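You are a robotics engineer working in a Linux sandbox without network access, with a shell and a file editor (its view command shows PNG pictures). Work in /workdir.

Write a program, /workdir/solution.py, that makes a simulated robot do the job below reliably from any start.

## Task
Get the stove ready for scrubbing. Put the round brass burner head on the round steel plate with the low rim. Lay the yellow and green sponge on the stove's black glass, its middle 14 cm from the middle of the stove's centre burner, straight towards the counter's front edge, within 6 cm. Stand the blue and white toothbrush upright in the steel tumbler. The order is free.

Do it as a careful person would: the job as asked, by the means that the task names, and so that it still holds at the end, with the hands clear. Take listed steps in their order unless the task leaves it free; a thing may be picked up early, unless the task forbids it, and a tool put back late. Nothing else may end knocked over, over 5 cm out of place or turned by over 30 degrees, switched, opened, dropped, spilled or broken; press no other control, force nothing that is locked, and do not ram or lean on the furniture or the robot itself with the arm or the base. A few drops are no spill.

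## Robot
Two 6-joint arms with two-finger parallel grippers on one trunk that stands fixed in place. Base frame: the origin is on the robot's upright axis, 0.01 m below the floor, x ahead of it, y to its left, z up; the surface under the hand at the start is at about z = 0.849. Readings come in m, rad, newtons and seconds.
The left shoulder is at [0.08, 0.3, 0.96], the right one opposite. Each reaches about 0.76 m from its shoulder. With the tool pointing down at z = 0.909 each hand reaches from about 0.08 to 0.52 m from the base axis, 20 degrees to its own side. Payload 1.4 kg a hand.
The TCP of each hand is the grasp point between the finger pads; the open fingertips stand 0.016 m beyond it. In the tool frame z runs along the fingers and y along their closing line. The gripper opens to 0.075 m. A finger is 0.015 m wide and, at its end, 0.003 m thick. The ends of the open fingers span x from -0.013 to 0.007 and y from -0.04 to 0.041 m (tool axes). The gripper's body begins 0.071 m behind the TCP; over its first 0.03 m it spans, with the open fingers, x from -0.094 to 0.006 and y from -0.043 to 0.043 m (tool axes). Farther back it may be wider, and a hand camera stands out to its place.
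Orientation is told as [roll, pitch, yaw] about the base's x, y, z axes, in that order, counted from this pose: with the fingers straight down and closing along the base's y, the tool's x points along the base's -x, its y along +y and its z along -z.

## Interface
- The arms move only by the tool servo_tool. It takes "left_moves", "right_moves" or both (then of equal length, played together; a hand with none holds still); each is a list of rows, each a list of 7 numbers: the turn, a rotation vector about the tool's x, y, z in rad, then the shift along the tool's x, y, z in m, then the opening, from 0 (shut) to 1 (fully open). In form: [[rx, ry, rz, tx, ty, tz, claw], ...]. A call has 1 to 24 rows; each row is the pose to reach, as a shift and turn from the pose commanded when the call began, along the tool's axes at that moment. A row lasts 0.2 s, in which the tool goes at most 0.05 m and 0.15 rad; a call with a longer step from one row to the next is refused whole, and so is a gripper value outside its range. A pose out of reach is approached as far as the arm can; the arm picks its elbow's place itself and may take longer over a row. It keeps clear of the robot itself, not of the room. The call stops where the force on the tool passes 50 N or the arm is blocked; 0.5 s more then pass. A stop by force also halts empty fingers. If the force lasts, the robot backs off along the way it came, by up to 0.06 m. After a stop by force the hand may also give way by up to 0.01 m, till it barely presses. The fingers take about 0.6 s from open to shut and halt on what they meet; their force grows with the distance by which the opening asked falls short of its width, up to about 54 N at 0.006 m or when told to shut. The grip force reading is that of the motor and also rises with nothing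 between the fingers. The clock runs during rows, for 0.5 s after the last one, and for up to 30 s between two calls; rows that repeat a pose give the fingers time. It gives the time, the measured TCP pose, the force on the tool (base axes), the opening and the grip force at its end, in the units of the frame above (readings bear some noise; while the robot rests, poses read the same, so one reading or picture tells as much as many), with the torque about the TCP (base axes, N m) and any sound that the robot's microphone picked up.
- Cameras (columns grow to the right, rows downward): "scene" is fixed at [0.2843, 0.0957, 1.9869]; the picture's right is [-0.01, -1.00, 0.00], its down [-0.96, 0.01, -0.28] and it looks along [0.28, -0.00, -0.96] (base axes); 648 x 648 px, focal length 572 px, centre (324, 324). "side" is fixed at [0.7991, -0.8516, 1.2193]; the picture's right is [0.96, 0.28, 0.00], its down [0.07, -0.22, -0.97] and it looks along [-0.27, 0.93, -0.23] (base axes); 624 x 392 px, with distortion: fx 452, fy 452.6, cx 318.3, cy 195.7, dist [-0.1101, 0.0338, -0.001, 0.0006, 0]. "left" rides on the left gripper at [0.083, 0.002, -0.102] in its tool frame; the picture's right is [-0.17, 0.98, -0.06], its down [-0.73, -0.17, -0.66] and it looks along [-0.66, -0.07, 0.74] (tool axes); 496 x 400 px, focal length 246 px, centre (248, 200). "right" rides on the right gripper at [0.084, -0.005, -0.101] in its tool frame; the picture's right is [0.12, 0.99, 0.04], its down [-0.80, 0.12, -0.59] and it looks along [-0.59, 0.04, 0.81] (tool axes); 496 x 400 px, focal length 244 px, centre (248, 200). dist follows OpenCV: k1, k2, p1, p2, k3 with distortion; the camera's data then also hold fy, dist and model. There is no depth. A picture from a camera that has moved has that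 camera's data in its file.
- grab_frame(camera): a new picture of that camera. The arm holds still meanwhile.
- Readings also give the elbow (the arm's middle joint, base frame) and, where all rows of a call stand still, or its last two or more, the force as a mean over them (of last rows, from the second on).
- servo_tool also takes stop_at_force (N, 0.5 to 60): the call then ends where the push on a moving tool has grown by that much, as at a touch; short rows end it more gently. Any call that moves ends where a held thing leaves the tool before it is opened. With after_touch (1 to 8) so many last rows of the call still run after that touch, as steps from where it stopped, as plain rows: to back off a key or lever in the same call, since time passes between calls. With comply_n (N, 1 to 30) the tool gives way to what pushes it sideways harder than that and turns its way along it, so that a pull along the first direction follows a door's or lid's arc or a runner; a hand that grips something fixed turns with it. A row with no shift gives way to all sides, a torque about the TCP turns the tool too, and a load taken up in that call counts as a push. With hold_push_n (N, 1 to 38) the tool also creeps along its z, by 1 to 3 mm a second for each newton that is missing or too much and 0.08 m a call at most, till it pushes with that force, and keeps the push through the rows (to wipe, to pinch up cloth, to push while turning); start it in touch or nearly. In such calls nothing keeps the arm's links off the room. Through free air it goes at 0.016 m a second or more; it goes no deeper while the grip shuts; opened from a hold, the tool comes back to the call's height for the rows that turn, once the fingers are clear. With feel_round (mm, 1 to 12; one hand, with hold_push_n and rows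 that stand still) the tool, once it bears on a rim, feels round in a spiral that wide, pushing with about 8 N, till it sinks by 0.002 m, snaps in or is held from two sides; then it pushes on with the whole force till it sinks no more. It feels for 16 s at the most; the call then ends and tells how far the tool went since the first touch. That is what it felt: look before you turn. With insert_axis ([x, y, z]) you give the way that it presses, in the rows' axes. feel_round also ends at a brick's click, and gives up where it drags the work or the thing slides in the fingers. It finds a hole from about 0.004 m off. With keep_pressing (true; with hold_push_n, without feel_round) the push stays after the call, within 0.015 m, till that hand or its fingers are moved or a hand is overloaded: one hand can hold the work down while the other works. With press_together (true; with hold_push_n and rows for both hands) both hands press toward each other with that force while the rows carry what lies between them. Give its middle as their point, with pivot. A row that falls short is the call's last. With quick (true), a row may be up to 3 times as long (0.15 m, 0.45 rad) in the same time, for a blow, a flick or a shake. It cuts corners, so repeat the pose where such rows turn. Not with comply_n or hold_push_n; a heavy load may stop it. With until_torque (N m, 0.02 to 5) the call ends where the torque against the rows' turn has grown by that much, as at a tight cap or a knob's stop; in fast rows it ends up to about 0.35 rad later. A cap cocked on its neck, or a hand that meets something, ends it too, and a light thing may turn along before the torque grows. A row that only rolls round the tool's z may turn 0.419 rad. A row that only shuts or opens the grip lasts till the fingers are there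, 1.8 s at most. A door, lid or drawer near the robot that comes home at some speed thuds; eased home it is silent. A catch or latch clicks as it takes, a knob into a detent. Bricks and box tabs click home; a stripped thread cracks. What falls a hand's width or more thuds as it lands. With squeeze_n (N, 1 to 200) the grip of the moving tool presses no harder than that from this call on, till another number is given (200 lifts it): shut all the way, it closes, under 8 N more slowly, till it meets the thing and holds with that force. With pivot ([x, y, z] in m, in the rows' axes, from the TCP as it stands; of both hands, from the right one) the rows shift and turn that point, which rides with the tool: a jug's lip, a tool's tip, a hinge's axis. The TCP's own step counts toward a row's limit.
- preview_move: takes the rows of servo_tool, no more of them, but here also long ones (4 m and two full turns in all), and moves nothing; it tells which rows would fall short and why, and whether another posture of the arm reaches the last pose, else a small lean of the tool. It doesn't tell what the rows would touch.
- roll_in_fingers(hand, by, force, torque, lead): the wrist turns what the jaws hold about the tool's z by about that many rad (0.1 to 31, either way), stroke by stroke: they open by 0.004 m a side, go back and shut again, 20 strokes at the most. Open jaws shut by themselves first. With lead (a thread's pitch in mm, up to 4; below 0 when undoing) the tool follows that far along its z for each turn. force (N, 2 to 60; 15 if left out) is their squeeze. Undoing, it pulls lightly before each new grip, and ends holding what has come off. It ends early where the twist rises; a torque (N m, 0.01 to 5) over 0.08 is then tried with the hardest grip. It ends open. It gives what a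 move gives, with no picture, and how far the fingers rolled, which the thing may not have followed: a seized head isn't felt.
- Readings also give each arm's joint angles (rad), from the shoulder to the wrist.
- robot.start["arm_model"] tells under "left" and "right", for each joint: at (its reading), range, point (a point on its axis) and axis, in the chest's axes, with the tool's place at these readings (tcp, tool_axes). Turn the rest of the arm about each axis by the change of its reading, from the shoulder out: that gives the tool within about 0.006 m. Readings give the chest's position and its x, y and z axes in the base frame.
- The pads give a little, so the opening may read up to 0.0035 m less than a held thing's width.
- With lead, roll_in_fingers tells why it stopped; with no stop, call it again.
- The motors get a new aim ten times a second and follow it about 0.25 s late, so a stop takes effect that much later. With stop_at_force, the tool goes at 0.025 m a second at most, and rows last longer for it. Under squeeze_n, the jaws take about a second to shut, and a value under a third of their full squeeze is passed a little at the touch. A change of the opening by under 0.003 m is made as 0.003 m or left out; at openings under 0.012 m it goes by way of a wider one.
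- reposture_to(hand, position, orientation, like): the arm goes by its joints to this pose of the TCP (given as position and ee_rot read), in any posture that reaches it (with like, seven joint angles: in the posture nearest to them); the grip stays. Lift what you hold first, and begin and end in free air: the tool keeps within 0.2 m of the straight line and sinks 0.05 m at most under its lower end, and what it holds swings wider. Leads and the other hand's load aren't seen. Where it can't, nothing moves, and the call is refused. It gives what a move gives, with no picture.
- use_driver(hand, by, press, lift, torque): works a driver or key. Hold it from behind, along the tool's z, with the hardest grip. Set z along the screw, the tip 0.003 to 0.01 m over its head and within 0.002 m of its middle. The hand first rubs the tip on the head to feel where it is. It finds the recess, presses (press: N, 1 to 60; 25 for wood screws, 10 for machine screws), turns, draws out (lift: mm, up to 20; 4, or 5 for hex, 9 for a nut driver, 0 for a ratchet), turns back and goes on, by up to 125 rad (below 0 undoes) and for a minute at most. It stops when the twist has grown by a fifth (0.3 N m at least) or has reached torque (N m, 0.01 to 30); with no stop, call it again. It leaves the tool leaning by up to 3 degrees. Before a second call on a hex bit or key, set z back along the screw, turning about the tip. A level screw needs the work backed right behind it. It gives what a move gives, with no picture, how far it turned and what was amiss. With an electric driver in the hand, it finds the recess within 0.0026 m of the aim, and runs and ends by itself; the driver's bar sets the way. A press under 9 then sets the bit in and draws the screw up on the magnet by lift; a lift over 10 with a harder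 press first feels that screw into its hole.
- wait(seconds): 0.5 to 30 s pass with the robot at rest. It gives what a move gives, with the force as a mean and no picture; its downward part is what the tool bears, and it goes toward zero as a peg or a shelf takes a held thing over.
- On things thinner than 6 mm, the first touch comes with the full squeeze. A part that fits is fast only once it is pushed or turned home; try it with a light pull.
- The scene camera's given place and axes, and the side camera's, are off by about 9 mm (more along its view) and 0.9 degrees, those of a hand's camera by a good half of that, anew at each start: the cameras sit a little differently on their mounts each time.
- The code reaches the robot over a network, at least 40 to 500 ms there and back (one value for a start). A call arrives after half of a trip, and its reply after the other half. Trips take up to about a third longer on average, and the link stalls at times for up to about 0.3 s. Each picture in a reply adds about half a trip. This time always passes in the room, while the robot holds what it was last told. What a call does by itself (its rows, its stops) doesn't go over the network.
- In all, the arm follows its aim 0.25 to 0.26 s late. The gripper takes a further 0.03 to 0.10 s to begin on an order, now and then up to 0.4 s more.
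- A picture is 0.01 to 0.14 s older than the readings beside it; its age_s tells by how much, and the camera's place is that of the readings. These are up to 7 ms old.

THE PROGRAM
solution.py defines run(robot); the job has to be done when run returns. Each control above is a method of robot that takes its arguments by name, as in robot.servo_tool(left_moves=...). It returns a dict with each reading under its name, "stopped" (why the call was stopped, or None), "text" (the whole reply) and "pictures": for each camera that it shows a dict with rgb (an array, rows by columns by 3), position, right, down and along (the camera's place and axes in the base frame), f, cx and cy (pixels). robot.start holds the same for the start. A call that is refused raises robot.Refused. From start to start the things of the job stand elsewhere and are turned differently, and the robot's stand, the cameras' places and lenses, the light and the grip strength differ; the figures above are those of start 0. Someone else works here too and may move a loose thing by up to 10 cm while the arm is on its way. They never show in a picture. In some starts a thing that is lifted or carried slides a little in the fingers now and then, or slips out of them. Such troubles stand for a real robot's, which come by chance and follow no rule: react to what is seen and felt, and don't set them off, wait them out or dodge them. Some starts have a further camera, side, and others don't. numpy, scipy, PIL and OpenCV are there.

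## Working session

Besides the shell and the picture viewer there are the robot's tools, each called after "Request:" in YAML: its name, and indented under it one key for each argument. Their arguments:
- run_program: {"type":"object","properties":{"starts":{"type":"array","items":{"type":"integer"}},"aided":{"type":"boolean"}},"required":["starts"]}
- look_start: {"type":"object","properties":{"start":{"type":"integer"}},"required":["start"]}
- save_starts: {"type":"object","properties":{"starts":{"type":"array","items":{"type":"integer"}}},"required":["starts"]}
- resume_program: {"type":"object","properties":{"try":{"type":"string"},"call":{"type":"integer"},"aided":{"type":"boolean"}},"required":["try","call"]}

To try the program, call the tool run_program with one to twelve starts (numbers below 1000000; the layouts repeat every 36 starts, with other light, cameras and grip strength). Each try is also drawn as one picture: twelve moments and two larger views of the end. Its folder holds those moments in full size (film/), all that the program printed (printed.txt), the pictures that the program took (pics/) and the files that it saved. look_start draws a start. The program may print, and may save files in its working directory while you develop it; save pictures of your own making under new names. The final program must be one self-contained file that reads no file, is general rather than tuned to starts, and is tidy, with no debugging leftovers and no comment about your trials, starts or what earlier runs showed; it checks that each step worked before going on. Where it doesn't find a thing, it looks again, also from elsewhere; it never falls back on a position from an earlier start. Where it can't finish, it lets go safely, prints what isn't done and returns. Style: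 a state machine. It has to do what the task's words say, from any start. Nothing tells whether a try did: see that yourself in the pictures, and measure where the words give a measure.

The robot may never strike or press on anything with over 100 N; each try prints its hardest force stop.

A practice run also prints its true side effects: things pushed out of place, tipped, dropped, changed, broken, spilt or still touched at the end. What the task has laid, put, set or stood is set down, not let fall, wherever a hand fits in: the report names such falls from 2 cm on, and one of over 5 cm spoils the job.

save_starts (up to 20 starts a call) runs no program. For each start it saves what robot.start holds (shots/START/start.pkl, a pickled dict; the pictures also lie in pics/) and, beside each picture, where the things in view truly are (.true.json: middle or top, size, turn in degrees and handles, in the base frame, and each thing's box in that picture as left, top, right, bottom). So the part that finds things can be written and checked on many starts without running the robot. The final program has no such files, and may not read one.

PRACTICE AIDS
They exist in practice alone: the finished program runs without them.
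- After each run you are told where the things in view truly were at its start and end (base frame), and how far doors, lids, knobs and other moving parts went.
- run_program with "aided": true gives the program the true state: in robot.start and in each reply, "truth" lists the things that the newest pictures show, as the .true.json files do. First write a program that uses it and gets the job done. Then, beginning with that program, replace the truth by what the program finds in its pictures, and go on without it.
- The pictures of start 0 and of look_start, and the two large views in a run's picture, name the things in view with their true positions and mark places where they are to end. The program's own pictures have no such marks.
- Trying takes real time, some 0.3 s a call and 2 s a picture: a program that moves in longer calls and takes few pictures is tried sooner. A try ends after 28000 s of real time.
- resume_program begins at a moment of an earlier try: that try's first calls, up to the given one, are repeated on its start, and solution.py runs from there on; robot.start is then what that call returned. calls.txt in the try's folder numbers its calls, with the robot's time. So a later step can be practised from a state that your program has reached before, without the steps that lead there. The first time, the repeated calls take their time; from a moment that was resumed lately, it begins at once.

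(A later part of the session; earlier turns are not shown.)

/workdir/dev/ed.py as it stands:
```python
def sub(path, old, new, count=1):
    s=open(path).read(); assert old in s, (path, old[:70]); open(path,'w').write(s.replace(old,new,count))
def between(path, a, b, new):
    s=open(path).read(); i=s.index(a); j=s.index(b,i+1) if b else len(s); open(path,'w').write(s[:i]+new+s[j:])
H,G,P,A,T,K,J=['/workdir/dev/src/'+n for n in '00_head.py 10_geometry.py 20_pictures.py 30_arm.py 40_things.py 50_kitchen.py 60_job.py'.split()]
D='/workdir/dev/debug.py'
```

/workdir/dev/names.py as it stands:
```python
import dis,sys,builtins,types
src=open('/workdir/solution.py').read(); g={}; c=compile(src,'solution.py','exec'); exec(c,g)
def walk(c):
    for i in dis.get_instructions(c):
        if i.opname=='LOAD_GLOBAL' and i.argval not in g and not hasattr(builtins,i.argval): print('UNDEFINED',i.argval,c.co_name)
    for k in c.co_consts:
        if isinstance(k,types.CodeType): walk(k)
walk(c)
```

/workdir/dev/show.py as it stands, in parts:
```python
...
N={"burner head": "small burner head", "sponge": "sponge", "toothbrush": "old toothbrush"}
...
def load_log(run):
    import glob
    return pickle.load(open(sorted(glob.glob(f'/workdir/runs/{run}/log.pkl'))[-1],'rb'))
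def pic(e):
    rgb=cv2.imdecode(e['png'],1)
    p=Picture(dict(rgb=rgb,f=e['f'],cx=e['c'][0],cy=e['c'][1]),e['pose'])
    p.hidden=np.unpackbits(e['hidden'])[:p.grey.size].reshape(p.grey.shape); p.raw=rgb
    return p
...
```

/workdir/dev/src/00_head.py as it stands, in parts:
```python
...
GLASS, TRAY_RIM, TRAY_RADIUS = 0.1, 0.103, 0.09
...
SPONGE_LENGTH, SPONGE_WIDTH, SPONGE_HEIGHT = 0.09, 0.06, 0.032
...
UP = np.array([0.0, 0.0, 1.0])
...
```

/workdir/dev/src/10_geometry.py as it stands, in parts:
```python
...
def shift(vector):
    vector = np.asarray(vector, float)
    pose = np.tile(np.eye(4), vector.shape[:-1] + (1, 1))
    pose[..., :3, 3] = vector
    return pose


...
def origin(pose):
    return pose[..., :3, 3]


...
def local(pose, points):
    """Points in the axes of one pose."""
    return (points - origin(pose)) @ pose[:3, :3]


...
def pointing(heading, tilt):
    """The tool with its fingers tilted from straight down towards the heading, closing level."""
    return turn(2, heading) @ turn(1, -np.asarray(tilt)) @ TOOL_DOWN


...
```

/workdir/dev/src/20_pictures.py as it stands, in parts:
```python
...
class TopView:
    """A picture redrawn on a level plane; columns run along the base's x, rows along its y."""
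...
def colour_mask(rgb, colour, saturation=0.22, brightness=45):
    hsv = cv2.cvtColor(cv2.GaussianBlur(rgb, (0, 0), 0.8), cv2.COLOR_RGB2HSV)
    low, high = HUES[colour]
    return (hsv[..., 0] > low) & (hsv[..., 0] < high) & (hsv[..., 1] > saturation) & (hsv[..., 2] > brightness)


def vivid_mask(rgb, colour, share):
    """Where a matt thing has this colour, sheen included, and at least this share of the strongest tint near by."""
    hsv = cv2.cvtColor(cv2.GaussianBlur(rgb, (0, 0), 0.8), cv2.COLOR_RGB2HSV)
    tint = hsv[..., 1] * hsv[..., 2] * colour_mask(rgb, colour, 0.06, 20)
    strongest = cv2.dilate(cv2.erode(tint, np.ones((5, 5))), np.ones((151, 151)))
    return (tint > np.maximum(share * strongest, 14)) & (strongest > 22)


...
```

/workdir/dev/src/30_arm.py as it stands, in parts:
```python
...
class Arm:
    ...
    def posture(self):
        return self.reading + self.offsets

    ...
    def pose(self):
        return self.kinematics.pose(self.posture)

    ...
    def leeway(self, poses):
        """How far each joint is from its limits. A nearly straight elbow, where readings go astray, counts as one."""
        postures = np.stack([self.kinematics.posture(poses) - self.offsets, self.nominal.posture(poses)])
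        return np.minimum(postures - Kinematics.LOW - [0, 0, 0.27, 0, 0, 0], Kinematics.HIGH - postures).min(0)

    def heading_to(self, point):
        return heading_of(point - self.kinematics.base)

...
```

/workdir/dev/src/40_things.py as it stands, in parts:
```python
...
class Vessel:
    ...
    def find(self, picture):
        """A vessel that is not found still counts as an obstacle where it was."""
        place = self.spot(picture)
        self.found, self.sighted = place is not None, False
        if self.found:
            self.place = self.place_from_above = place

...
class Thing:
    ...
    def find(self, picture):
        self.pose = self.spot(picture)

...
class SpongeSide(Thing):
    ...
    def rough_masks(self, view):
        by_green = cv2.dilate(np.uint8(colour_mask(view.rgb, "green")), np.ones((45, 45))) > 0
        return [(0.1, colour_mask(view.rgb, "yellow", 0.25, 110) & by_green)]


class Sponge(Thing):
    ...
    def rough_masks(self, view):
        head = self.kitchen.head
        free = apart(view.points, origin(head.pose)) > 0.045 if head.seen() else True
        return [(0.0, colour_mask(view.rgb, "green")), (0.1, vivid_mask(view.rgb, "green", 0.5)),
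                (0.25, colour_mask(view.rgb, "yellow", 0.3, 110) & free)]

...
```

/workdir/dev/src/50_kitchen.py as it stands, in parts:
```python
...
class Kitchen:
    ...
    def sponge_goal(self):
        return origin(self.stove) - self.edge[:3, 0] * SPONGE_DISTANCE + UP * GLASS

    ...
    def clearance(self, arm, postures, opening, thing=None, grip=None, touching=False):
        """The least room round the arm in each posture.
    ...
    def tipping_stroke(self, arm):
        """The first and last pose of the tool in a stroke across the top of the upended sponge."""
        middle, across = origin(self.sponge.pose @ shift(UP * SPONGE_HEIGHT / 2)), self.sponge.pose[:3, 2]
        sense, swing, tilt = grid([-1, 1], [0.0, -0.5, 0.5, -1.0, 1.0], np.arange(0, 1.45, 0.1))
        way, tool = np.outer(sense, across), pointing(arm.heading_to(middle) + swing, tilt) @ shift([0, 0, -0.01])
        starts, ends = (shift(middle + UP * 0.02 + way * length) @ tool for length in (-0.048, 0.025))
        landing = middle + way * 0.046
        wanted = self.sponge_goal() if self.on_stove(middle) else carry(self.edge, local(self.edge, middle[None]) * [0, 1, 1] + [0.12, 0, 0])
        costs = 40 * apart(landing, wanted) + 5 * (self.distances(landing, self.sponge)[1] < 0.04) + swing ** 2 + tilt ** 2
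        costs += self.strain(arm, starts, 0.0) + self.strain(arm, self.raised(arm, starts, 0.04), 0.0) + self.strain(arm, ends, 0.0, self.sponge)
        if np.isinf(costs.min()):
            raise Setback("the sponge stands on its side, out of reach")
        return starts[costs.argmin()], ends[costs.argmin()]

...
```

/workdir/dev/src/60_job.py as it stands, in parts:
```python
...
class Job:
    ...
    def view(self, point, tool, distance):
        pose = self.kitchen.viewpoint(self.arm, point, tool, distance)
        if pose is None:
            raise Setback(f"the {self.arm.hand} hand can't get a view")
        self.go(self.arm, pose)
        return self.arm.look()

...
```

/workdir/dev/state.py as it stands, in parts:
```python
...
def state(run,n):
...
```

```bash
cd /workdir/dev; cat src/60_job.py; cat a.py; cat state.py; cat build.sh
```

```text
# The job

class Job:
    """The state machine. Each state is a method that returns the next state; a Setback leads to recover."""

    TRIES, SETBACKS, STEPS = 20, 8, 500

    def __init__(self, robot):
        self.robot = robot
        self.arms = [Arm(robot, "left"), Arm(robot, "right")]
        self.kitchen = Kitchen(self.arms)
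        self.thing = self.plan = self.arm = self.grip = self.taken_at = self.target = None
        self.tries, self.setbacks, self.given_up = Counter(), Counter(), set()
        self.plans_in_a_row = 0

    def run(self):
        state = self.raise_hands
        for _ in range(self.STEPS):
            try:
                state = state()
            except (Setback, self.robot.Refused) as setback:
                print("Setback:", setback)
                self.setbacks[self.thing] += 1
                state = self.recover if self.setbacks[self.thing] < self.SETBACKS + 4 else None
            if state is None:
                break
        self.let_go()
        self.report()

    # States

    def raise_hands(self):
        """Both hands go straight up, leaning no more than the wrists need."""
        for arm in self.arms:
            heading, start, waypoints = arm.posture[0], arm.pose, []
            leaned = turn(2, heading) @ turn(1, -np.arange(0, 1.3, 0.02)) @ turn(2, -heading) @ shift(-origin(start)) @ start
            for height in np.linspace(start[2, 3], max(start[2, 3], COUNTER_HEIGHT + 0.22), 7)[1:]:
                postures = arm.kinematics.posture(shift([*origin(start)[:2], height]) @ leaned)
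                waypoints.append(postures[np.argmax((postures[:, 3] < 1.45) & (postures[:, 2] > 0.6))])
            arm.follow(waypoints)
            arm.command_known = False
            arm.restate_command()
        return self.map_room

    def map_room(self):
        for swing in (0.0, 0.0, 0.6, 1.2):
            if swing:
                for arm in self.arms:
                    arm.follow([arm.kinematics.posture(self.rest_pose(arm, swing))])
            if self.find_fixtures(self.scene()):
                return self.survey
        print("The stove or the counter's edge is not to be seen.")
        return None

    def survey(self):
        """With the arms out of the way, finds everything anew from above."""
        for arm in self.arms:
            self.park(arm)
            arm.kinematics = arm.kinematics_with(arm.offsets)
        picture = self.scene()
        for each in (*self.kitchen.vessels, *self.kitchen.things):
            each.find(picture)
        self.plans_in_a_row = 0
        return self.decide

    def decide(self):
        for self.thing in self.kitchen.things:
            if self.tries[self.thing] >= self.TRIES or self.setbacks[self.thing] >= self.SETBACKS:
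                self.given_up.add(self.thing)
            if self.thing not in self.given_up and not self.thing.done():
                if self.missing():
                    return self.search
                return self.tip_over if self.thing is self.kitchen.sponge and self.thing.on_its_side() else self.choose
        return None

    def search(self):
        """Looks again for what is missing: from above, then by hand where it was last and along the counter."""
        kitchen, thing = self.kitchen, self.thing
        self.find_missing(self.scene())
        spots = carry(kitchen.edge, np.array([[x, y, 0.0] for y in np.arange(-0.8, 0.5, 0.16) for x in (0.12, 0.32)]))
        spots = [origin(kitchen.resting(shift(spot))) for spot in spots]
        views = [(arm, spot) for arm in self.arms for spot in spots if apart(spot, arm.kinematics.base) < 0.7]
        if thing.last_place is not None:
            views.insert(0, (self.nearest_arm(thing.last_place), thing.last_place))
        for arm, spot in views:
            if not self.missing():
                return self.decide
            self.take_arm(arm)
            pose = kitchen.viewpoint(arm, spot, pointing(arm.heading_to(spot), 0.1), 0.3)
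            if pose is not None:
                self.go(arm, pose)
                self.find_missing(arm.look())
        if self.missing():
            print(f"The {thing.name} or its place is not to be found.")
            self.given_up.add(thing)
        return self.decide

    def tip_over(self):
        """Pushes the sponge, which has come to stand on its side, flat with the shut fingers."""
        arm = self.nearest_arm(origin(self.thing.pose))
        if arm is not self.arm:
            self.take_arm(arm)
            return self.survey
        self.tries[self.thing] += 4
        start, end = self.kitchen.tipping_stroke(arm)
        arm.set_claw(0.0)
        self.go(arm, self.kitchen.raised(arm, start, 0.04))
        arm.follow(arm.kinematics.posture(np.array([start, end])), 0.3)
        self.rise(arm, 0.04, 0.4)
        return self.survey

    def choose(self):
        """Plans with which arm and grip the thing is taken, and whether it needs a stopover."""
        self.tries[self.thing] += 1
        self.plans_in_a_row += 1
        if self.tries[self.thing] > self.TRIES:
            return self.decide
        self.thing.last_place = origin(self.thing.pose)
        self.plan = self.kitchen.plan(self.thing, self.arm, 0.5 * self.tries[self.thing])
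        arm = self.plan.arm if self.plan else self.nearest_arm(origin(self.thing.pose))
        if arm is not self.arm:
            self.take_arm(arm)
            return self.survey
        if self.plan is None:
            raise Setback(f"no grip brings the {self.thing.name} to its place")
        return self.approach

    def approach(self):
        """Takes a close look; if things aren't where they were thought to be, the plan is made again."""
        arm, thing = self.arm, self.thing
        believed, middle = thing.facing(arm), carry(thing.pose, thing.model).mean(0)
        arm.set_claw(FULL_OPENING)
        self.sight_tumbler()
        views = [(believed @ self.plan.approach, 0.19), (pointing(arm.heading_to(middle), 0.1), 0.24)]
        for tool, distance in views if self.plan.approach[2, 2] < -0.85 or self.kitchen.on_stove(middle) else views[::-1]:
            if thing.aim(self.view(middle, tool, distance)):
                self.anchor(origin(believed))
                change = inverse(believed) @ thing.facing(arm)
                changed = max(np.linalg.norm(origin(change)) / 0.014, np.linalg.norm(rotation_of(change)) / 0.12) > self.tolerance()
                return self.choose if self.vessels_moved() or changed or self.plan_outdated() else self.align
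        thing.empty_places.append(middle)
        raise Setback(f"the {thing.name} is not where it was seen")

    def align(self):
        """Hovers over the thing until the picture shows it squarely under the fingers."""
        arm, thing = self.arm, self.thing
        arm.set_claw(thing.opening(self.plan.approach))
        for _ in range(6):
            believed = self.hover()
            if np.abs(arm.kinematics.posture(believed) - arm.posture).max() > 0.08:
                self.go(arm, believed, thing)
            arm.settle(believed, thing.across)
            if not thing.aim(arm.look()):
                raise self.failure(f"the {thing.name} is gone from under the hand")
            if np.linalg.norm(origin(believed) - origin(self.hover())) > 0.018 * self.tolerance() or self.plan_outdated():
                return self.choose
            miss = inverse(arm.pose) @ self.hover()
            if abs(miss[1, 3]) < 1.5 * thing.across and np.linalg.norm(origin(miss)) < 0.007 and np.linalg.norm(rotation_of(miss)) < 0.06:
                return self.grasp
        raise self.failure(f"the hand doesn't come to rest over the {thing.name}")

    def grasp(self):
        arm, thing = self.arm, self.thing
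        wanted = thing.facing(arm) @ self.plan.approach
        opening = arm.claw
        lifting = abs(wanted[2, 1]) * (opening - np.mean(thing.widths)) / 2
        descent = thing.descent._replace(push=thing.descent.push + lifting)
        if arm.touch_down(wanted, self.kitchen.way_up(arm, wanted), descent) > 0.009:
            raise self.failure(f"the fingers don't get down beside the {thing.name}")
        self.taken_at = arm.pose
        arm.shut(thing.squeeze)
        if not thing.widths[0] < arm.opening < thing.widths[1]:
            arm.set_claw(min(opening, arm.opening + 0.02))
            raise self.failure(f"the fingers missed the {thing.name}")
        off = inverse(wanted) @ shift(UP * (wanted[2, 3] - arm.pose[2, 3])) @ arm.pose
        self.grip = self.plan.grip @ motion(rotation_of(off) * [0, 1, 0], origin(off) * [1, 0, 1])
        arm.load = thing.weight
        self.rise(arm, thing.rise, 0.3)
        self.check_hold()
        return self.transport

    def transport(self):
        """Carries the thing over its place, and on if that has been moved meanwhile."""
        arm, thing = self.arm, self.thing
        if self.inserting():
            self.sight_tumbler()
        self.go(arm, self.over_target(), thing)
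        self.check_hold()
        if self.inserting() and self.setbacks[thing] < 4 and thing.shifted(arm.look(), arm.pose, self.grip):
            self.plan = self.plan._replace(stopover=self.taken_at)
            raise Setback("the toothbrush has shifted in the fingers")
        if self.vessels_moved():
            self.tries[thing] += 1
            if self.tries[thing] <= self.TRIES + 2:
                return self.transport
        return self.set_down

    def set_down(self):
        arm, thing = self.arm, self.thing
        inserting = self.inserting()
        arm.settle(self.over_target(), 0.003)
        descent = Descent(early=0.016, beyond=0.016, firmness=0.002 if inserting else 0.0055)
        if arm.touch_down(self.target, self.kitchen.way_up(arm, self.target), descent) > 0.03:
            raise Setback(f"the {thing.name} meets something on its way down")
        if inserting and thing.handle_shows(arm.look(), arm.pose @ inverse(self.grip)):
            self.rise(arm, thing.lift, 0.5)
            raise Setback("the toothbrush has gone down beside the tumbler")
        laid = arm.pose @ inverse(self.grip)
        thing.pose, thing.last_place = None if inserting else laid, origin(laid)
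        self.grip, arm.load = None, 0.0
        arm.set_claw(thing.claw, rows=3)
        if inserting:
            self.back_away(arm)
        else:
            self.rise(arm, thing.rise + 0.015, 0.4)
        return self.survey

    def recover(self):
        """Gets the hand into free air. A thing that it still holds goes on to its place, or at last back."""
        if self.kitchen.stove is None:
            return self.raise_hands
        arm = self.arm
        if self.grip is not None:
            arm.play([arm.command] * 6)
            if arm.opening < EMPTY_OPENING:
                self.thing.pose, self.thing.last_place = None, origin(self.kitchen.resting(arm.pose))
                self.grip, arm.load = None, 0.0
        if arm is not None:
            with contextlib.suppress(Setback):
                self.rise(arm, 0.04, 0.5)
        for each in self.arms:
            each.restate_command()
        if self.grip is None:
            return self.survey
        self.vessels_moved()
        self.kitchen.tumbler.sighted = False
        if self.setbacks[self.thing] % 3 == 0 or self.setbacks[self.thing] >= self.SETBACKS:
            self.plan = self.plan._replace(stopover=self.taken_at)
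        return self.transport

    def let_go(self):
        """Sets down what is still held, right where it is, and takes the hands away."""
        try:
            if self.grip is not None:
                self.arm.touch_down(self.arm.pose, UP, Descent(0.0, self.arm.pose[2, 3] - self.kitchen.counter, 0.006))
                self.grip, self.arm.load = None, 0.0
                self.arm.set_claw(self.thing.claw, rows=3)
                self.rise(self.arm, 0.05, 0.4)
            for arm in self.arms if self.kitchen.stove is not None else []:
                self.park(arm)
        except (Setback, self.robot.Refused) as setback:
            print("The hands are not clear:", setback)

    def failure(self, reason):
        """A setback that speaks against the planned grip."""
        self.thing.failed_plans.append(self.plan)
        return Setback(reason)

    def report(self):
        for thing in self.kitchen.things:
            print(f"The {thing.name} is {'' if thing.done() else 'NOT '}{thing.place}.")

    # Seeing

    def scene(self):
        shot = self.robot.grab_frame(camera="scene")["pictures"]["scene"]
        picture = Picture(shot, camera_pose(shot) @ (self.arm or self.arms[0]).scene_fix)
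        for arm in self.arms:
            arm.hide_in(picture)
        return picture

    def find_fixtures(self, picture):
        stove = find_stove(picture, self.kitchen.counter)
        edge = None if stove is None else find_counter_edge(picture, stove)
        if edge is not None:
            self.kitchen.stove, self.kitchen.edge = stove, edge
        return edge is not None

    def missing(self):
        return [each for each in (self.thing.vessel, self.thing) if each is not None and not each.seen()]

    def find_missing(self, picture):
        for each in self.missing():
            each.find(picture)

    def vessels_moved(self):
        picture = self.scene()
        return any([vessel.follow(picture) for vessel in self.kitchen.vessels])

    def view(self, point, tool, distance):
        pose = self.kitchen.viewpoint(self.arm, point, tool, distance)
        if pose is None:
            raise Setback(f"the {self.arm.hand} hand can't get a view")
        self.go(self.arm, pose)
        return self.arm.look()

    def anchor(self, place):
        """Far out over the stove the arm's readings err the most: a thing that has not moved there corrects them."""
        offset = origin(self.thing.pose) - place
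        if self.kitchen.on_stove(place) and 0.008 < np.linalg.norm(offset) < 0.03:
            pose = self.thing.spot(self.scene())
            if pose is None or apart(origin(pose), place) < 0.006:
                self.arm.kinematics = Kinematics(self.arm.kinematics.base - 0.8 * offset)
                self.thing.pose = shift(-0.8 * offset) @ self.thing.pose

    def sight_tumbler(self):
        tumbler = self.kitchen.tumbler
        if self.thing.vessel is not tumbler or tumbler.sighted:
            return
        for swing, distance in ((0.0, 0.22), (0.5, 0.27)):
            tool = pointing(self.arm.heading_to(tumbler.place) + swing, 0.2)
            if tumbler.sight(self.view(tumbler.place + UP * tumbler.rim, tool, distance)):
                return
        tumbler.empty_places.append(tumbler.place)
        raise Setback("the tumbler is not where it was seen")

    def check_hold(self):
        if self.arm.opening < EMPTY_OPENING:
            raise Setback(f"the {self.thing.name} slipped out")

    def take_arm(self, arm):
        """From here on this arm works, and places count as it reads them."""
        if arm is self.arm:
            return
        for each in self.arms:
            self.park(each)
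        before, self.arm = self.arm, arm
        scene = self.scene()
        if not arm.calibrated:
            try:
                self.calibrate(arm, scene)
            except Setback:
                self.arm = before
                raise
        self.kitchen.counter = arm.counter
        self.find_fixtures(scene)

    def calibrate(self, arm, scene):
        """Finds the arm's joint offsets, its camera's mount and the counter's height, and ties the scene picture in."""
        kitchen = self.kitchen
        arm.set_claw(FULL_OPENING)
        inward = heading_of(kitchen.edge[:3, 0])
        for swing, tilt in ((0.0, 1.0), (0.3, 0.9), (-0.3, 1.1)):
            self.go(arm, shift(arm.kinematics.base + level(inward + swing) * 0.4 + UP * 0.16) @ pointing(inward + swing, tilt))
            picture = arm.look()
            tips = find_fingertips(picture, picture.project(FINGERTIPS, arm.mount))
            if tips is not None:
                break
        pictures, readings = [], []
        for pose in self.calibration_poses(arm):
            self.go(arm, pose)
            pictures.append(arm.look())
            readings.append(arm.reading)
        matches = speckle_matches(pictures, kitchen.counter, kitchen.bare)
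        if tips is None or len(matches) < 5:
            raise Setback(f"the {arm.hand} camera shows too little to be calibrated")
        readings = np.array(readings)

        def misfits(p):
            mount = arm.told_mount @ motion(p[6:9], p[9:12])
            cameras = arm.kinematics_with(p[:6]).pose(readings + p[:6]) @ mount
            rows = [(picture.project(picture.on_plane(a, COUNTER_HEIGHT + p[12], cameras[i]), cameras[j]) - b) / 4 for i, j, a, b in matches]
            rows += [(picture.project(FINGERTIPS, mount) - tips) / 1.7] * len(matches)
            return np.concatenate([row.ravel() for row in rows])

        fit = robust_fit(misfits, [0.01] * 3 + [0.04] * 3 + [0.007] * 3 + [0.004, 0.004, 0.008, 0.02])
        arm.offsets, arm.mount, arm.calibrated = fit[:6], arm.told_mount @ motion(fit[6:9], fit[9:12]), True
        arm.kinematics, arm.counter = arm.kinematics_with(arm.offsets), COUNTER_HEIGHT + fit[12]
        for picture, reading in zip(pictures, readings):
            picture.pose = arm.kinematics.pose(reading + arm.offsets) @ arm.mount
        ties = speckle_ties(scene, pictures, arm.counter, kitchen.bare)
        if ties:
            points, pixels = map(np.array, zip(*ties))
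            fit = robust_fit(lambda p: (scene.project(points, scene.pose @ motion(p[:3], p[3:])) - pixels).ravel() / 4, [0.012] * 3 + [0.008, 0.008, 0.015])
            arm.scene_fix = motion(fit[:3], fit[3:])
            scene.pose = scene.pose @ arm.scene_fix

    def calibration_poses(self, arm):
        """Shifted, rolled and tilted views of the widest bare part of the counter in easy reach."""
        kitchen, best = self.kitchen, (-np.inf, [])
        out, side, up, swing, tilt = np.array([[0.05, 0.0, 0.19, 0.0, 0.5], [0.0, 0.05, 0.16, 0.0, 0.2], [0.0, 0.02, 0.14, -0.7, 0.1], [0.0, 0.0, 0.11, 0.0, 0.05],
                                               [0.0, -0.02, 0.14, 0.7, 0.1], [0.0, -0.05, 0.16, 0.0, 0.2], [-0.04, 0.0, 0.17, 0.0, 0.15]]).T
        for reach, heading in itertools.product((0.34, 0.38, 0.42, 0.45), heading_of(kitchen.edge[:3, 0]) + np.arange(-0.9, 1.0, 0.15)):
            spot = standing([*(arm.kinematics.base + level(heading) * reach)[:2], kitchen.counter], heading)
            poses = spot @ shift(np.c_[out, side, up]) @ pointing(swing, tilt)
            poses = poses[np.isfinite(kitchen.strain(arm, poses, FULL_OPENING, wanted=0.06))]
            seen = carry(spot, np.array([[x, y, 0.0] for x in np.linspace(-0.05, 0.15, 9) for y in np.linspace(-0.15, 0.15, 9)]))
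            score = kitchen.bare(seen).mean() + 0.15 * len(poses) - 0.3 * apart(origin(spot), origin(kitchen.stove))
            best = max(best, (score, poses), key=lambda each: each[0])
        return best[1]

    # Moving

    def nearest_arm(self, point):
        return min(self.arms, key=lambda arm: apart(arm.kinematics.base, point) - 0.1 * (arm is self.arm))

    def go(self, arm, pose, thing=None):
        grip = self.grip if arm is self.arm else None
        arm.follow(self.kitchen.path(arm, pose, thing if grip is None else self.thing, grip), 1.0 if grip is None else 0.7)

    def slide(self, arm, way, pace):
        """Straight along the way, drawing back as far as the reach demands."""
        back = np.outer(np.arange(0, 0.08, 0.004), -level(arm.posture[0]))
        waypoints = []
        for share in (0.25, 0.5, 0.75, 1.0):
            poses = shift(back + way * share) @ arm.pose
            waypoints += list(arm.kinematics.posture(poses[arm.leeway(poses).min(1) > 0.01][:1]))
        if waypoints:
            arm.follow(waypoints, pace)

    def rise(self, arm, height, pace):
        self.slide(arm, UP * height, pace)

    def back_away(self, arm):
        self.slide(arm, -0.1 * arm.pose[:3, 2] + UP * 0.02, 0.5)

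    def rest_pose(self, arm, swing):
        heading = swing * np.sign(arm.kinematics.base[1])
        return shift(arm.kinematics.base + level(heading) * 0.27 + UP * 0.1) @ pointing(heading, 0.3)

    def park(self, arm):
        """Folds the arm and swings it to its own side until it is off the counter."""
        poses = [self.rest_pose(arm, swing) for swing in np.arange(-0.2, 1.5, 0.1)]
        pose = min(poses, key=lambda each: max(local(self.kitchen.edge, origin(each))[0], -0.18))
        if np.linalg.norm(origin(pose) - origin(arm.pose)) > 0.04:
            self.go(arm, pose)

    def plan_outdated(self):
        """Whether the planned grip has become much harder, now that the thing's place is better known."""
        pose = self.thing.facing(self.arm) @ self.plan.approach
        return self.kitchen.visit_strain(self.arm, self.thing, pose[None], self.thing.rise, self.thing.opening(self.plan.approach))[0] > self.plan.cost + 1

    def tolerance(self):
        """A thing that lies askew looks different from each side, so each new plan in a row is kept more firmly."""
        return max(1.0, self.plans_in_a_row - 1.0)

    def inserting(self):
        return self.thing is self.kitchen.brush and self.plan.stopover is None

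    def hover(self):
        """The pose for the last aim: just above the grip, or as much higher as the camera needs to see the thing."""
        wanted = self.thing.facing(self.arm) @ self.plan.approach
        camera_height = (self.plan.approach @ self.arm.mount)[2, 3]
        return self.kitchen.raised(self.arm, wanted, max(self.thing.rise, 0.025 - camera_height))

    def over_target(self):
        """Chooses the tool's pose for setting the thing down; returns the pose above it."""
        if self.plan.stopover is not None:
            self.target = self.plan.stopover
            return self.kitchen.raised(self.arm, self.target, self.thing.rise)
        cost, self.target = self.kitchen.best_target(self.arm, self.thing, self.grip)
        if np.isinf(cost):
            raise Setback(f"the place of the {self.thing.name} can't be reached with this grip")
        return self.kitchen.raised(self.arm, self.target, self.thing.lift)


def run(robot):
    Job(robot).run()
from state import *
j=state('019_start29',146); k=j.kitchen; e=next(e for e in load_log('019_start29') if e['n']>=146); p=pic(e)
for t in (*k.vessels,*k.things): t.find(p)
print(k.sponge.pose, k.tumbler.place, k.brush.done(), SpongeSide(k).best_patch(p)[0], Thing.best_patch(k.sponge,p)[0])
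for a in j.arms:
    try: print([origin(x) for x in k.tipping_stroke(a)])
    except Setback as s: print(s)
for run in glob.glob('../runs/019_*'):
    L=[e for e in load_log(run[8:]) if e['state']=='survey']; j=state(run[8:],30); k=j.kitchen; o=[]
    for e in (L[1],L[-1]):
        p=pic(e); k.stove,k.edge=e['stove'],e['edge']
        for t in (*k.vessels,k.head): t.find(p)
        o.append('%.2f/%.2f T%.0f'%(Thing.best_patch(k.sponge,p)[0],SpongeSide(k).best_patch(p)[0],1000*apart(k.tumbler.place,np.array(e['truth']['steel tumbler']['centre'])) if k.tumbler.found else -1))
    print(run[-2:],*o,end=' | ')
"""state(run, n): a Job as it was at a logged picture"""
from show import *
class R:
    Refused=KeyError
def state(run,n):
    e=next(e for e in load_log(run) if e['n']>=n); r=R(); r.start=pickle.load(open('/workdir/shots/0/start.pkl','rb'))
    j=Job(r); k=j.kitchen; k.counter,k.stove,k.edge,k.plate.place,k.tumbler.place=[e[x] for x in ('counter','stove','edge','plate','tumbler')]
    if k.tumbler.place is None: k.tumbler.place=np.r_[e['truth']['steel tumbler']['centre'][:2],k.counter]
    for t in k.things:
        x=e['truth'][N[t.name]]; t.pose=k.resting(standing(x['centre'],np.radians(x.get('yaw') or 0)))
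        if t.name==e['thing']:
            j.thing=t
            if e['believed'] is not None: t.pose=e['believed']
    for a in j.arms: a.reading=a.kinematics.posture(j.rest_pose(a,1.2))
    return j
#!/bin/bash
cd /workdir/dev
cat src/*.py > ../solution.py
if [ "$1" = dev ]; then cat debug.py >> ../solution.py; cat >> ../solution.py <<'F'


_run = run
def run(robot):
    import contextlib, io
    out = io.StringIO()
    try:
        with contextlib.redirect_stdout(out), contextlib.redirect_stderr(out): _run(robot)
    finally:
        open("trace.txt", "w").write(out.getvalue())
        print(*[l[:110] for l in out.getvalue().split("\n") if l.startswith(("Setback", "Traceback", "RESULT", "   ~moved")) or "NOT" in l][-6:], sep="\n")
F
fi
[ -n "$2" ] && sed -i "s/^_DROPS = .*/_DROPS = $2/" ../solution.py
python3 names.py
```

```bash
cd /workdir/dev; cat > b.py <<'E'
from state import *
j=state('019_start29',146); k=j.kitchen; e=next(e for e in load_log('019_start29') if e['n']>=146); p=pic(e)
print(e['n'],e['state'],e['truth']['yellow and green sponge'] if 'yellow and green sponge' in e['truth'] else e['truth'].keys())
c=np.array(e['truth'][N['sponge']]['centre'])
v=TopView(p,k.counter+GLASS+SPONGE_WIDTH,c,0.1,0.002)
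hsv=cv2.cvtColor(cv2.GaussianBlur(v.rgb,(0,0),0.8),cv2.COLOR_RGB2HSV)
g=colour_mask(v.rgb,'green'); y=colour_mask(v.rgb,'yellow',0.25,110)
im=np.hstack([v.rgb,np.dstack([y*255,g*255,v.valid*100])]).astype(np.uint8)
cv2.imwrite('m1.png',cv2.resize(im[...,::-1],None,fx=4,fy=4,interpolation=0))
np.set_printoptions(precision=2,suppress=True)
print(hsv[50,35:66:2]); print(hsv[35:66:2,50])
E
python3 b.py
```

```text
146 survey dict_keys(['small burner head', 'steel plate', 'sponge', 'gas stove', 'old toothbrush', 'steel tumbler', 'top stove unit pan drawer', 'large burner knob', 'medium burner knob', 'small burner knob', 'medium burner drip tray', 'large burner drip tray', 'right vessel cupboard door', 'small burner drip tray', 'pink rag', 'middle stove unit pan drawer', 'pan support'])
[[ 75.63   0.23  32.67]
 [ 87.89   0.19  32.83]
 [144.28   0.1  117.28]
 [150.29   0.11 149.7 ]
 [137.27   0.16 153.55]
 [123.27   0.31 131.37]
 [ 89.78   0.32 141.07]
 [ 58.78   0.19 216.84]
 [ 54.23   0.21 217.33]
 [ 53.77   0.2  218.52]
 [ 53.33   0.21 216.88]
 [ 53.65   0.22 219.1 ]
 [ 48.96   0.28 189.52]
 [ 27.7    0.5   52.23]
 [ 13.57   0.41  35.02]
 [ 27.57   0.29  39.46]]
[[ 55.59   0.18 219.36]
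 [ 55.51   0.18 219.16]
 [ 55.58   0.19 218.58]
 [ 56.88   0.18 218.42]
 [ 57.98   0.18 217.83]
 [ 56.95   0.18 219.08]
 [ 55.97   0.18 220.13]
 [ 55.02   0.19 220.06]
 [ 55.04   0.2  218.85]
 [ 55.97   0.19 218.12]
 [ 57.08   0.18 217.9 ]
 [ 56.28   0.18 218.46]
 [ 55.75   0.18 219.47]
 [ 55.8    0.18 219.38]
 [ 55.93   0.18 219.72]
 [ 56.68   0.18 219.51]]
```

View /workdir/dev/m1.png

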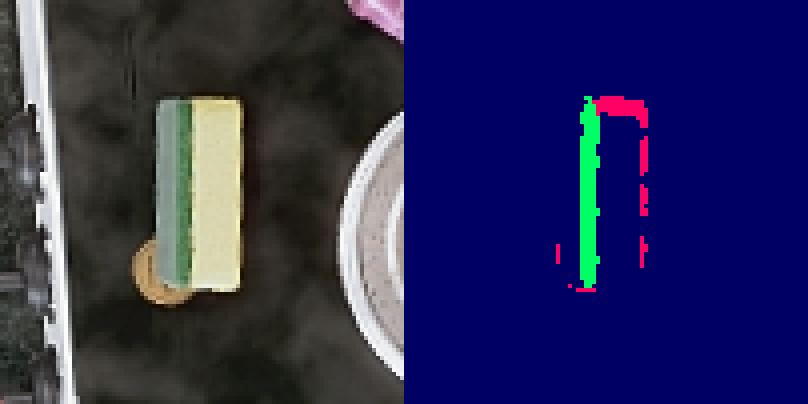

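```bash
cd /workdir/dev; python3 - <<'E'
from ed import *
sub(T,'return [(0.1, colour_mask(view.rgb, "yellow", 0.25, 110) & by_green)]','return [(0.1, colour_mask(view.rgb, "yellow", saturation, 110) & by_green) for saturation in (0.12, 0.25)]')
sub(T,'''        return [(0.0, colour_mask(view.rgb, "green")), (0.1, vivid_mask(view.rgb, "green", 0.5)),
                (0.25, colour_mask(view.rgb, "yellow", 0.3, 110) & free)]''','''        upside_down = [(0.25, colour_mask(view.rgb, "yellow", saturation, 110) & free) for saturation in (0.14, 0.3)]
        return [(0.0, colour_mask(view.rgb, "green")), (0.1, vivid_mask(view.rgb, "green", 0.5)), *upside_down]''')
E
./build.sh dev "['burner head','sponge','toothbrush']"; python3 a.py
```

```text
[[ 0.    -0.     1.     0.744]
 [ 1.     0.    -0.    -0.027]
 [ 0.     1.     0.     0.961]
 [ 0.     0.     0.     1.   ]] [ 0.572 -0.448  0.831] False 0.25484392075623474 1.0237608274439665
the sponge stands on its side, out of reach
the sponge stands on its side, out of reach
27 0.04/inf T5 0.11/inf T6 | 29 0.13/inf T9 1.02/0.19 T2 | 28 0.10/inf T10 0.16/0.62 T3 | 23 0.12/inf T3 0.17/0.69 T3 | 30 0.07/inf T12 0.11/inf T4 | 22 0.07/inf T4 0.09/inf T2 | 33 0.05/inf T3 0.06/inf T1 | 35 0.07/inf T6 0.06/inf T6 | 32 0.15/inf T8 0.10/inf T5 | 34 0.10/inf T3 0.07/inf T4 | 31 0.12/inf T15 0.07/0.25 T4 | 25 0.13/inf T3 0.09/inf T5 | 
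```

```bash
cd /workdir/dev; cat > b.py <<'E'
from state import *
j=state('019_start29',146); k=j.kitchen; e=next(e for e in load_log('019_start29') if e['n']>=146); p=pic(e)
for t in (*k.vessels,*k.things): t.find(p)
np.set_printoptions(precision=3,suppress=True,linewidth=200)
middle, across = origin(k.sponge.pose @ shift(UP * SPONGE_HEIGHT / 2)), k.sponge.pose[:3, 2]
print(middle,e['truth']['sponge']['centre'],k.sponge_goal(), local(k.stove,middle))
for arm in j.arms:
  tilt=np.arange(0.6,1.65,0.1)
  for L in (-0.048,0.0,0.014,0.025):
    P=shift(middle+UP*0.02+across*L)@pointing(arm.heading_to(middle)+0*tilt,tilt)@shift([0,0,-0.01])
    print(arm.hand,L,arm.leeway(P).min(1)); print('    ',k.clearance(arm,arm.kinematics.posture(P),0.0,k.sponge))
E
python3 b.py
```

```text
[ 0.76  -0.027  0.961] [0.752, -0.023, 0.967] [0.781 0.016 0.931] [-0.157 -0.044  0.13 ]
left -0.048 [-0.27  -0.27  -0.27  -0.27  -0.27  -0.27  -0.14   0.273  0.461  0.582  0.659]
     [0.039 0.028 0.027 0.027 0.029 0.037 0.043 0.041 0.034 0.027 0.019]
left 0.0 [-0.27  -0.27  -0.27  -0.27  -0.27  -0.27  -0.27  -0.27  -0.27  -0.036  0.159]
     [ 0.027  0.012  0.015  0.01   0.017  0.025  0.032  0.014 -0.006 -0.021 -0.029]
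left 0.014 [-0.27 -0.27 -0.27 -0.27 -0.27 -0.27 -0.27 -0.27 -0.27 -0.27 -0.27]
     [ 0.024  0.008  0.011  0.006  0.013  0.022  0.029  0.011 -0.009 -0.026 -0.038]
left 0.025 [-0.27 -0.27 -0.27 -0.27 -0.27 -0.27 -0.27 -0.27 -0.27 -0.27 -0.27]
     [ 0.022  0.005  0.009  0.003  0.011  0.019  0.026  0.009 -0.01  -0.028 -0.037]
right -0.048 [-0.27  -0.27  -0.27  -0.27  -0.27  -0.087  0.322  0.527  0.669  0.769  0.829]
     [0.025 0.024 0.024 0.027 0.036 0.043 0.043 0.041 0.033 0.025 0.017]
right 0.0 [-0.27  -0.27  -0.27  -0.27  -0.27  -0.27  -0.27  -0.27   0.171  0.347  0.446]
     [ 0.016  0.013  0.006  0.013  0.022  0.03   0.028  0.009  0.002 -0.002 -0.006]
right 0.014 [-0.27  -0.27  -0.27  -0.27  -0.27  -0.27  -0.27  -0.27  -0.27   0.152  0.285]
     [ 0.016  0.012  0.002  0.01   0.019  0.027  0.028  0.011  0.001 -0.004 -0.012]
right 0.025 [-0.27  -0.27  -0.27  -0.27  -0.27  -0.27  -0.27  -0.27  -0.27  -0.13   0.115]
     [ 0.017  0.012 -0.002  0.007  0.016  0.024  0.029  0.013  0.001 -0.015 -0.023]
```

```bash
cd /workdir/dev; python3 - <<'E'
from ed import *
sub(K,'np.arange(0, 1.45, 0.1))','np.arange(0, 1.6, 0.05))')
sub(K,'(shift(middle + UP * 0.02 + way * length) @ tool for length in (-0.048, 0.025))','(shift(middle + UP * 0.022 + way * length) @ tool for length in (-0.048, 0.02))')
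E
./build.sh dev "['burner head','sponge','toothbrush']"; grep -n "_DROPS" -A12 debug.py | head -50
```

```text
119:_DROPS = []
120-_follow = Arm.follow
121-def _drop_follow(a, waypoints, pace=1.0):
122-    j = _S["job"]; rng = _S.setdefault("rng", np.random.default_rng(int(abs(a.robot.start["left_position"][2]) * 1e6 + a.robot.start["pictures"]["scene"]["f"] * 100)))
123:    if _S["state"] == "transport" and j.grip is not None and j.thing.name in _DROPS and j.plan.stopover is None:
124:        _DROPS.remove(j.thing.name); W = np.array([a.posture, *waypoints]); s = rng.uniform(.1, .9) * (len(W) - 1); i = int(s)
125-        _follow(a, [*W[1:i + 1], W[i] + (W[i + 1] - W[i]) * (s - i)], pace)
126-        a.set_claw(j.thing.claw, rows=3); a.set_claw(0.0, rows=3)
127-        raise Setback("test drop of the " + j.thing.name)
128-    _follow(a, waypoints, pace)
129-Arm.follow = _drop_follow
130-
131-
132-def run(robot):
133-    job = _S["job"] = Job(_Robot(robot))
134-    try:
135-        job.run()
136-    except Exception:
```

Request:
run_program:
  starts: [0,4,8,16]
  aided: true

```text
start 0: the program ran to its end; ended at 724 s after 461 calls; force stops 0; side effects: none; picture: runs/020_start0/film.png
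truly, at the start (base frame, m): small burner head middle [0.765, 0.217, 0.961], turned -83.0 degrees; steel plate middle [0.482, 0.01, 0.862], turned 65.0 degrees; sponge middle [0.492, 0.235, 0.866]; gas stove middle [0.919, 0.238, 0.906], turned -83.0 degrees; old toothbrush middle [0.454, -0.278, 0.858], turned -28.0 degrees; steel tumbler middle [0.581, -0.237, 0.896], turned -150.0 degrees; large burner knob middle [0.694, 0.273, 0.909], turned to 0.0 degrees (shut 0.0, open 170.0); small burner knob middle [0.703, 0.207, 0.909], turned to 0.0 degrees (shut 0.0, open 170.0); top stove unit pan drawer middle [0.572, 0.063, 0.73], slid to 0.0 (shut 0.0, open 0.475); medium burner knob middle [0.711, 0.142, 0.909], turned to 0.0 degrees (shut 0.0, open 170.0); large burner drip tray middle [0.808, 0.467, 0.948], turned -83.0 degrees
truly, at the end (base frame, m): small burner head middle [0.533, -0.009, 0.865], turned 180.0 degrees; steel plate middle [0.504, 0.014, 0.862], turned 67.0 degrees; sponge middle [0.803, 0.241, 0.966]; gas stove middle [0.919, 0.238, 0.906], turned -83.0 degrees; old toothbrush middle [0.604, -0.236, 0.939], turned 10.0 degrees; steel tumbler middle [0.582, -0.237, 0.896], turned -151.0 degrees
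truly, parts that move: large burner knob turns from 0 (shut) to 170 (open) degrees: 0 at the start, 0 to 0 on the way, 0 at the end; small burner knob turns from 0 (shut) to 170 (open) degrees: 0 at the start, 0 to 0 on the way, 0 at the end; top stove unit pan drawer slides from 0 (shut) to 475 (open) mm: 0 at the start, 0 to 0 on the way, 0 at the end; medium burner knob turns from 0 (shut) to 170 (open) degrees: 0 at the start, 0 to 0 on the way, 0 at the end; middle stove unit pan drawer slides from 0 (shut) to 475 (open) mm: 0 at the start, 0 to 0 on the way, 0 at the end
Setback: test drop of the sponge
Setback: the fingers don't get down beside the sponge
Setback: the fingers don't get down beside the sponge
Setback: the fingers don't get down beside the sponge
Setback: test drop of the toothbrush
RESULT head 37 z3 t0 | sponge 12 b150 z117 | brush 22 z90 t63 tumbler t0 | tries 14 5 4

start 4: the program ran to its end; ended at 453 s after 266 calls; force stops 0; side effects: head small tipped; head small was dropped, not set down; toothbrush was dropped, not set down; small burner head was let fall 10 cm into its place; picture: runs/020_start4/film.png
truly, at the start (base frame, m): small burner head middle [0.751, 0.251, 0.945], turned -87.0 degrees; steel plate middle [0.525, 0.069, 0.846], turned -177.0 degrees; sponge middle [0.575, 0.28, 0.849]; gas stove middle [0.906, 0.26, 0.89], turned -87.0 degrees; old toothbrush middle [0.484, -0.343, 0.841], turned -55.0 degrees; steel tumbler middle [0.619, -0.318, 0.879], turned -33.0 degrees; large burner knob middle [0.685, 0.312, 0.893], turned to 0.0 degrees (shut 0.0, open 170.0); small burner knob middle [0.688, 0.246, 0.893], turned to 0.0 degrees (shut 0.0, open 170.0); medium burner knob middle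 [0.691, 0.18, 0.893], turned to 0.0 degrees (shut 0.0, open 170.0); top stove unit pan drawer middle [0.646, 0.111, 0.713], slid to 0.0 (shut 0.0, open 0.475)
truly, at the end (base frame, m): small burner head middle [0.605, 0.283, 0.845], turned -99.0 degrees; steel plate middle [0.525, 0.069, 0.846], turned -177.0 degrees; sponge middle [0.787, 0.258, 0.949]; gas stove middle [0.906, 0.26, 0.89], turned -87.0 degrees; old toothbrush middle [0.567, -0.406, 0.919], turned 168.0 degrees; steel tumbler middle [0.596, -0.41, 0.879], turned -27.0 degrees
truly, parts that move: large burner knob turns from 0 (shut) to 170 (open) degrees: 0 at the start, 0 to 2.2 on the way, 2.2 at the end; small burner knob turns from 0 (shut) to 170 (open) degrees: 0 at the start, 0 to 0 on the way, 0 at the end; medium burner knob turns from 0 (shut) to 170 (open) degrees: 0 at the start, 0 to 0 on the way, 0 at the end; top stove unit pan drawer slides from 0 (shut) to 475 (open) mm: 0 at the start, 0 to 0 on the way, 0 at the end; lighter button slides from 0 (shut) to 16 (open) mm: -0 at the start, -0 to -0 on the way, -0 at the end; middle stove unit pan drawer slides from 0 (shut) to 475 (open) mm: 0 at the start, 0 to 0 on the way, 0 at the end
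Setback: test drop of the burner head
   ~moved steel tumbler [0.619, -0.318, 0.879] [0.595, -0.41, 0.879] call 100
Setback: test drop of the sponge
Setback: test drop of the toothbrush
The burner head is NOT on the plate.
RESULT head 228 z-1 t180 | sponge 14 b153 z116 | brush 29 z86 t118 tumbler t0 | tries 3 3 3

start 8: the program ran to its end; ended at 458 s after 286 calls; force stops 0; side effects: none; picture: runs/020_start8/film.png
truly, at the start (base frame, m): small burner head middle [0.725, 0.255, 0.946], turned -84.0 degrees; steel plate middle [0.539, 0.026, 0.847], turned 95.0 degrees; sponge middle [0.454, 0.269, 0.85]; gas stove middle [0.88, 0.272, 0.891], turned -84.0 degrees; old toothbrush middle [0.547, -0.324, 0.842], turned 124.0 degrees; steel tumbler middle [0.537, -0.165, 0.88], turned 161.0 degrees; large burner knob middle [0.656, 0.313, 0.894], turned to 0.0 degrees (shut 0.0, open 170.0); small burner knob middle [0.662, 0.247, 0.894], turned to 0.0 degrees (shut 0.0, open 170.0); medium burner knob middle [0.669, 0.182, 0.894], turned to 0.0 degrees (shut 0.0, open 170.0); top stove unit pan drawer middle [0.627, 0.11, 0.714], slid to 0.0 (shut 0.0, open 0.475); large burner drip tray middle [0.776, 0.504, 0.932], turned -84.0 degrees
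truly, at the end (base frame, m): small burner head middle [0.538, 0.024, 0.85], turned 87.0 degrees; steel plate middle [0.539, 0.026, 0.847], turned 95.0 degrees; sponge middle [0.758, 0.257, 0.95]; gas stove middle [0.88, 0.272, 0.891], turned -84.0 degrees; old toothbrush middle [0.559, -0.157, 0.933], turned 27.0 degrees; steel tumbler middle [0.537, -0.165, 0.88], turned 161.0 degrees
truly, parts that move: large burner knob turns from 0 (shut) to 170 (open) degrees: 0 at the start, 0 to 0 on the way, 0 at the end; small burner knob turns from 0 (shut) to 170 (open) degrees: 0 at the start, 0 to 0 on the way, 0 at the end; medium burner knob turns from 0 (shut) to 170 (open) degrees: 0 at the start, 0 to 0 on the way, 0 at the end; top stove unit pan drawer slides from 0 (shut) to 475 (open) mm: 0 at the start, 0 to 0 on the way, 0 at the end; middle stove unit pan drawer slides from 0 (shut) to 475 (open) mm: 0 at the start, 0 to 0 on the way, 0 at the end; lighter button slides from 0 (shut) to 16 (open) mm: -0 at the start, -0 to -0 on the way, -0 at the end
Setback: test drop of the sponge
   ~moved old toothbrush [0.541, -0.354, 0.842] [0.537, -0.358, 0.843] call 208
   ~moved old toothbrush [0.537, -0.358, 0.843] [0.508, -0.394, 0.842] call 209
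   ~moved old toothbrush [0.508, -0.394, 0.842] [0.496, -0.408, 0.842] call 210
Setback: test drop of the toothbrush
RESULT head 2 z3 t0 | sponge 18 b157 z116 | brush 23 z99 t81 tumbler t0 | tries 4 2 6

start 16: the program ran to its end; ended at 450 s after 240 calls; force stops 0; side effects: sponge tipped; picture: runs/020_start16/film.png
truly, at the start (base frame, m): small burner head middle [0.751, 0.15, 0.944], turned -82.0 degrees; steel plate middle [0.419, -0.061, 0.845], turned -152.0 degrees; sponge middle [0.487, 0.195, 0.848]; gas stove middle [0.904, 0.173, 0.889], turned -82.0 degrees; old toothbrush middle [0.377, -0.386, 0.84], turned -64.0 degrees; steel tumbler middle [0.485, -0.428, 0.878], turned -108.0 degrees; large burner knob middle [0.679, 0.205, 0.892], turned to 0.0 degrees (shut 0.0, open 170.0); small burner knob middle [0.688, 0.139, 0.892], turned to 0.0 degrees (shut 0.0, open 170.0); top stove unit pan drawer middle [0.554, 0.01, 0.712], slid to 0.0 (shut 0.0, open 0.475); medium burner knob middle [0.697, 0.074, 0.892], turned to 0.0 degrees (shut 0.0, open 170.0); large burner drip tray middle [0.791, 0.4, 0.93], turned -82.0 degrees; pan support middle [0.838, -0.376, 0.858], turned -80.0 degrees
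truly, at the end (base frame, m): small burner head middle [0.405, -0.047, 0.848], turned -119.0 degrees; steel plate middle [0.419, -0.061, 0.845], turned -152.0 degrees; sponge middle [0.793, 0.175, 0.948]; gas stove middle [0.904, 0.173, 0.889], turned -82.0 degrees; old toothbrush middle [0.458, -0.422, 0.918], turned 169.0 degrees; steel tumbler middle [0.486, -0.428, 0.878], turned -108.0 degrees
truly, parts that move: large burner knob turns from 0 (shut) to 170 (open) degrees: 0 at the start, 0 to 0 on the way, 0 at the end; small burner knob turns from 0 (shut) to 170 (open) degrees: 0 at the start, 0 to 0 on the way, 0 at the end; top stove unit pan drawer slides from 0 (shut) to 475 (open) mm: 0 at the start, 0 to 0 on the way, 0 at the end; medium burner knob turns from 0 (shut) to 170 (open) degrees: 0 at the start, 0 to 0 on the way, 0 at the end; middle stove unit pan drawer slides from 0 (shut) to 475 (open) mm: 0 at the start, 0 to 0 on the way, 0 at the end
Setback: test drop of the burner head
Setback: test drop of the sponge
Setback: test drop of the toothbrush
RESULT head 20 z3 t0 | sponge 5 b145 z116 | brush 29 z86 t119 tumbler t0 | tries 3 2 3
```

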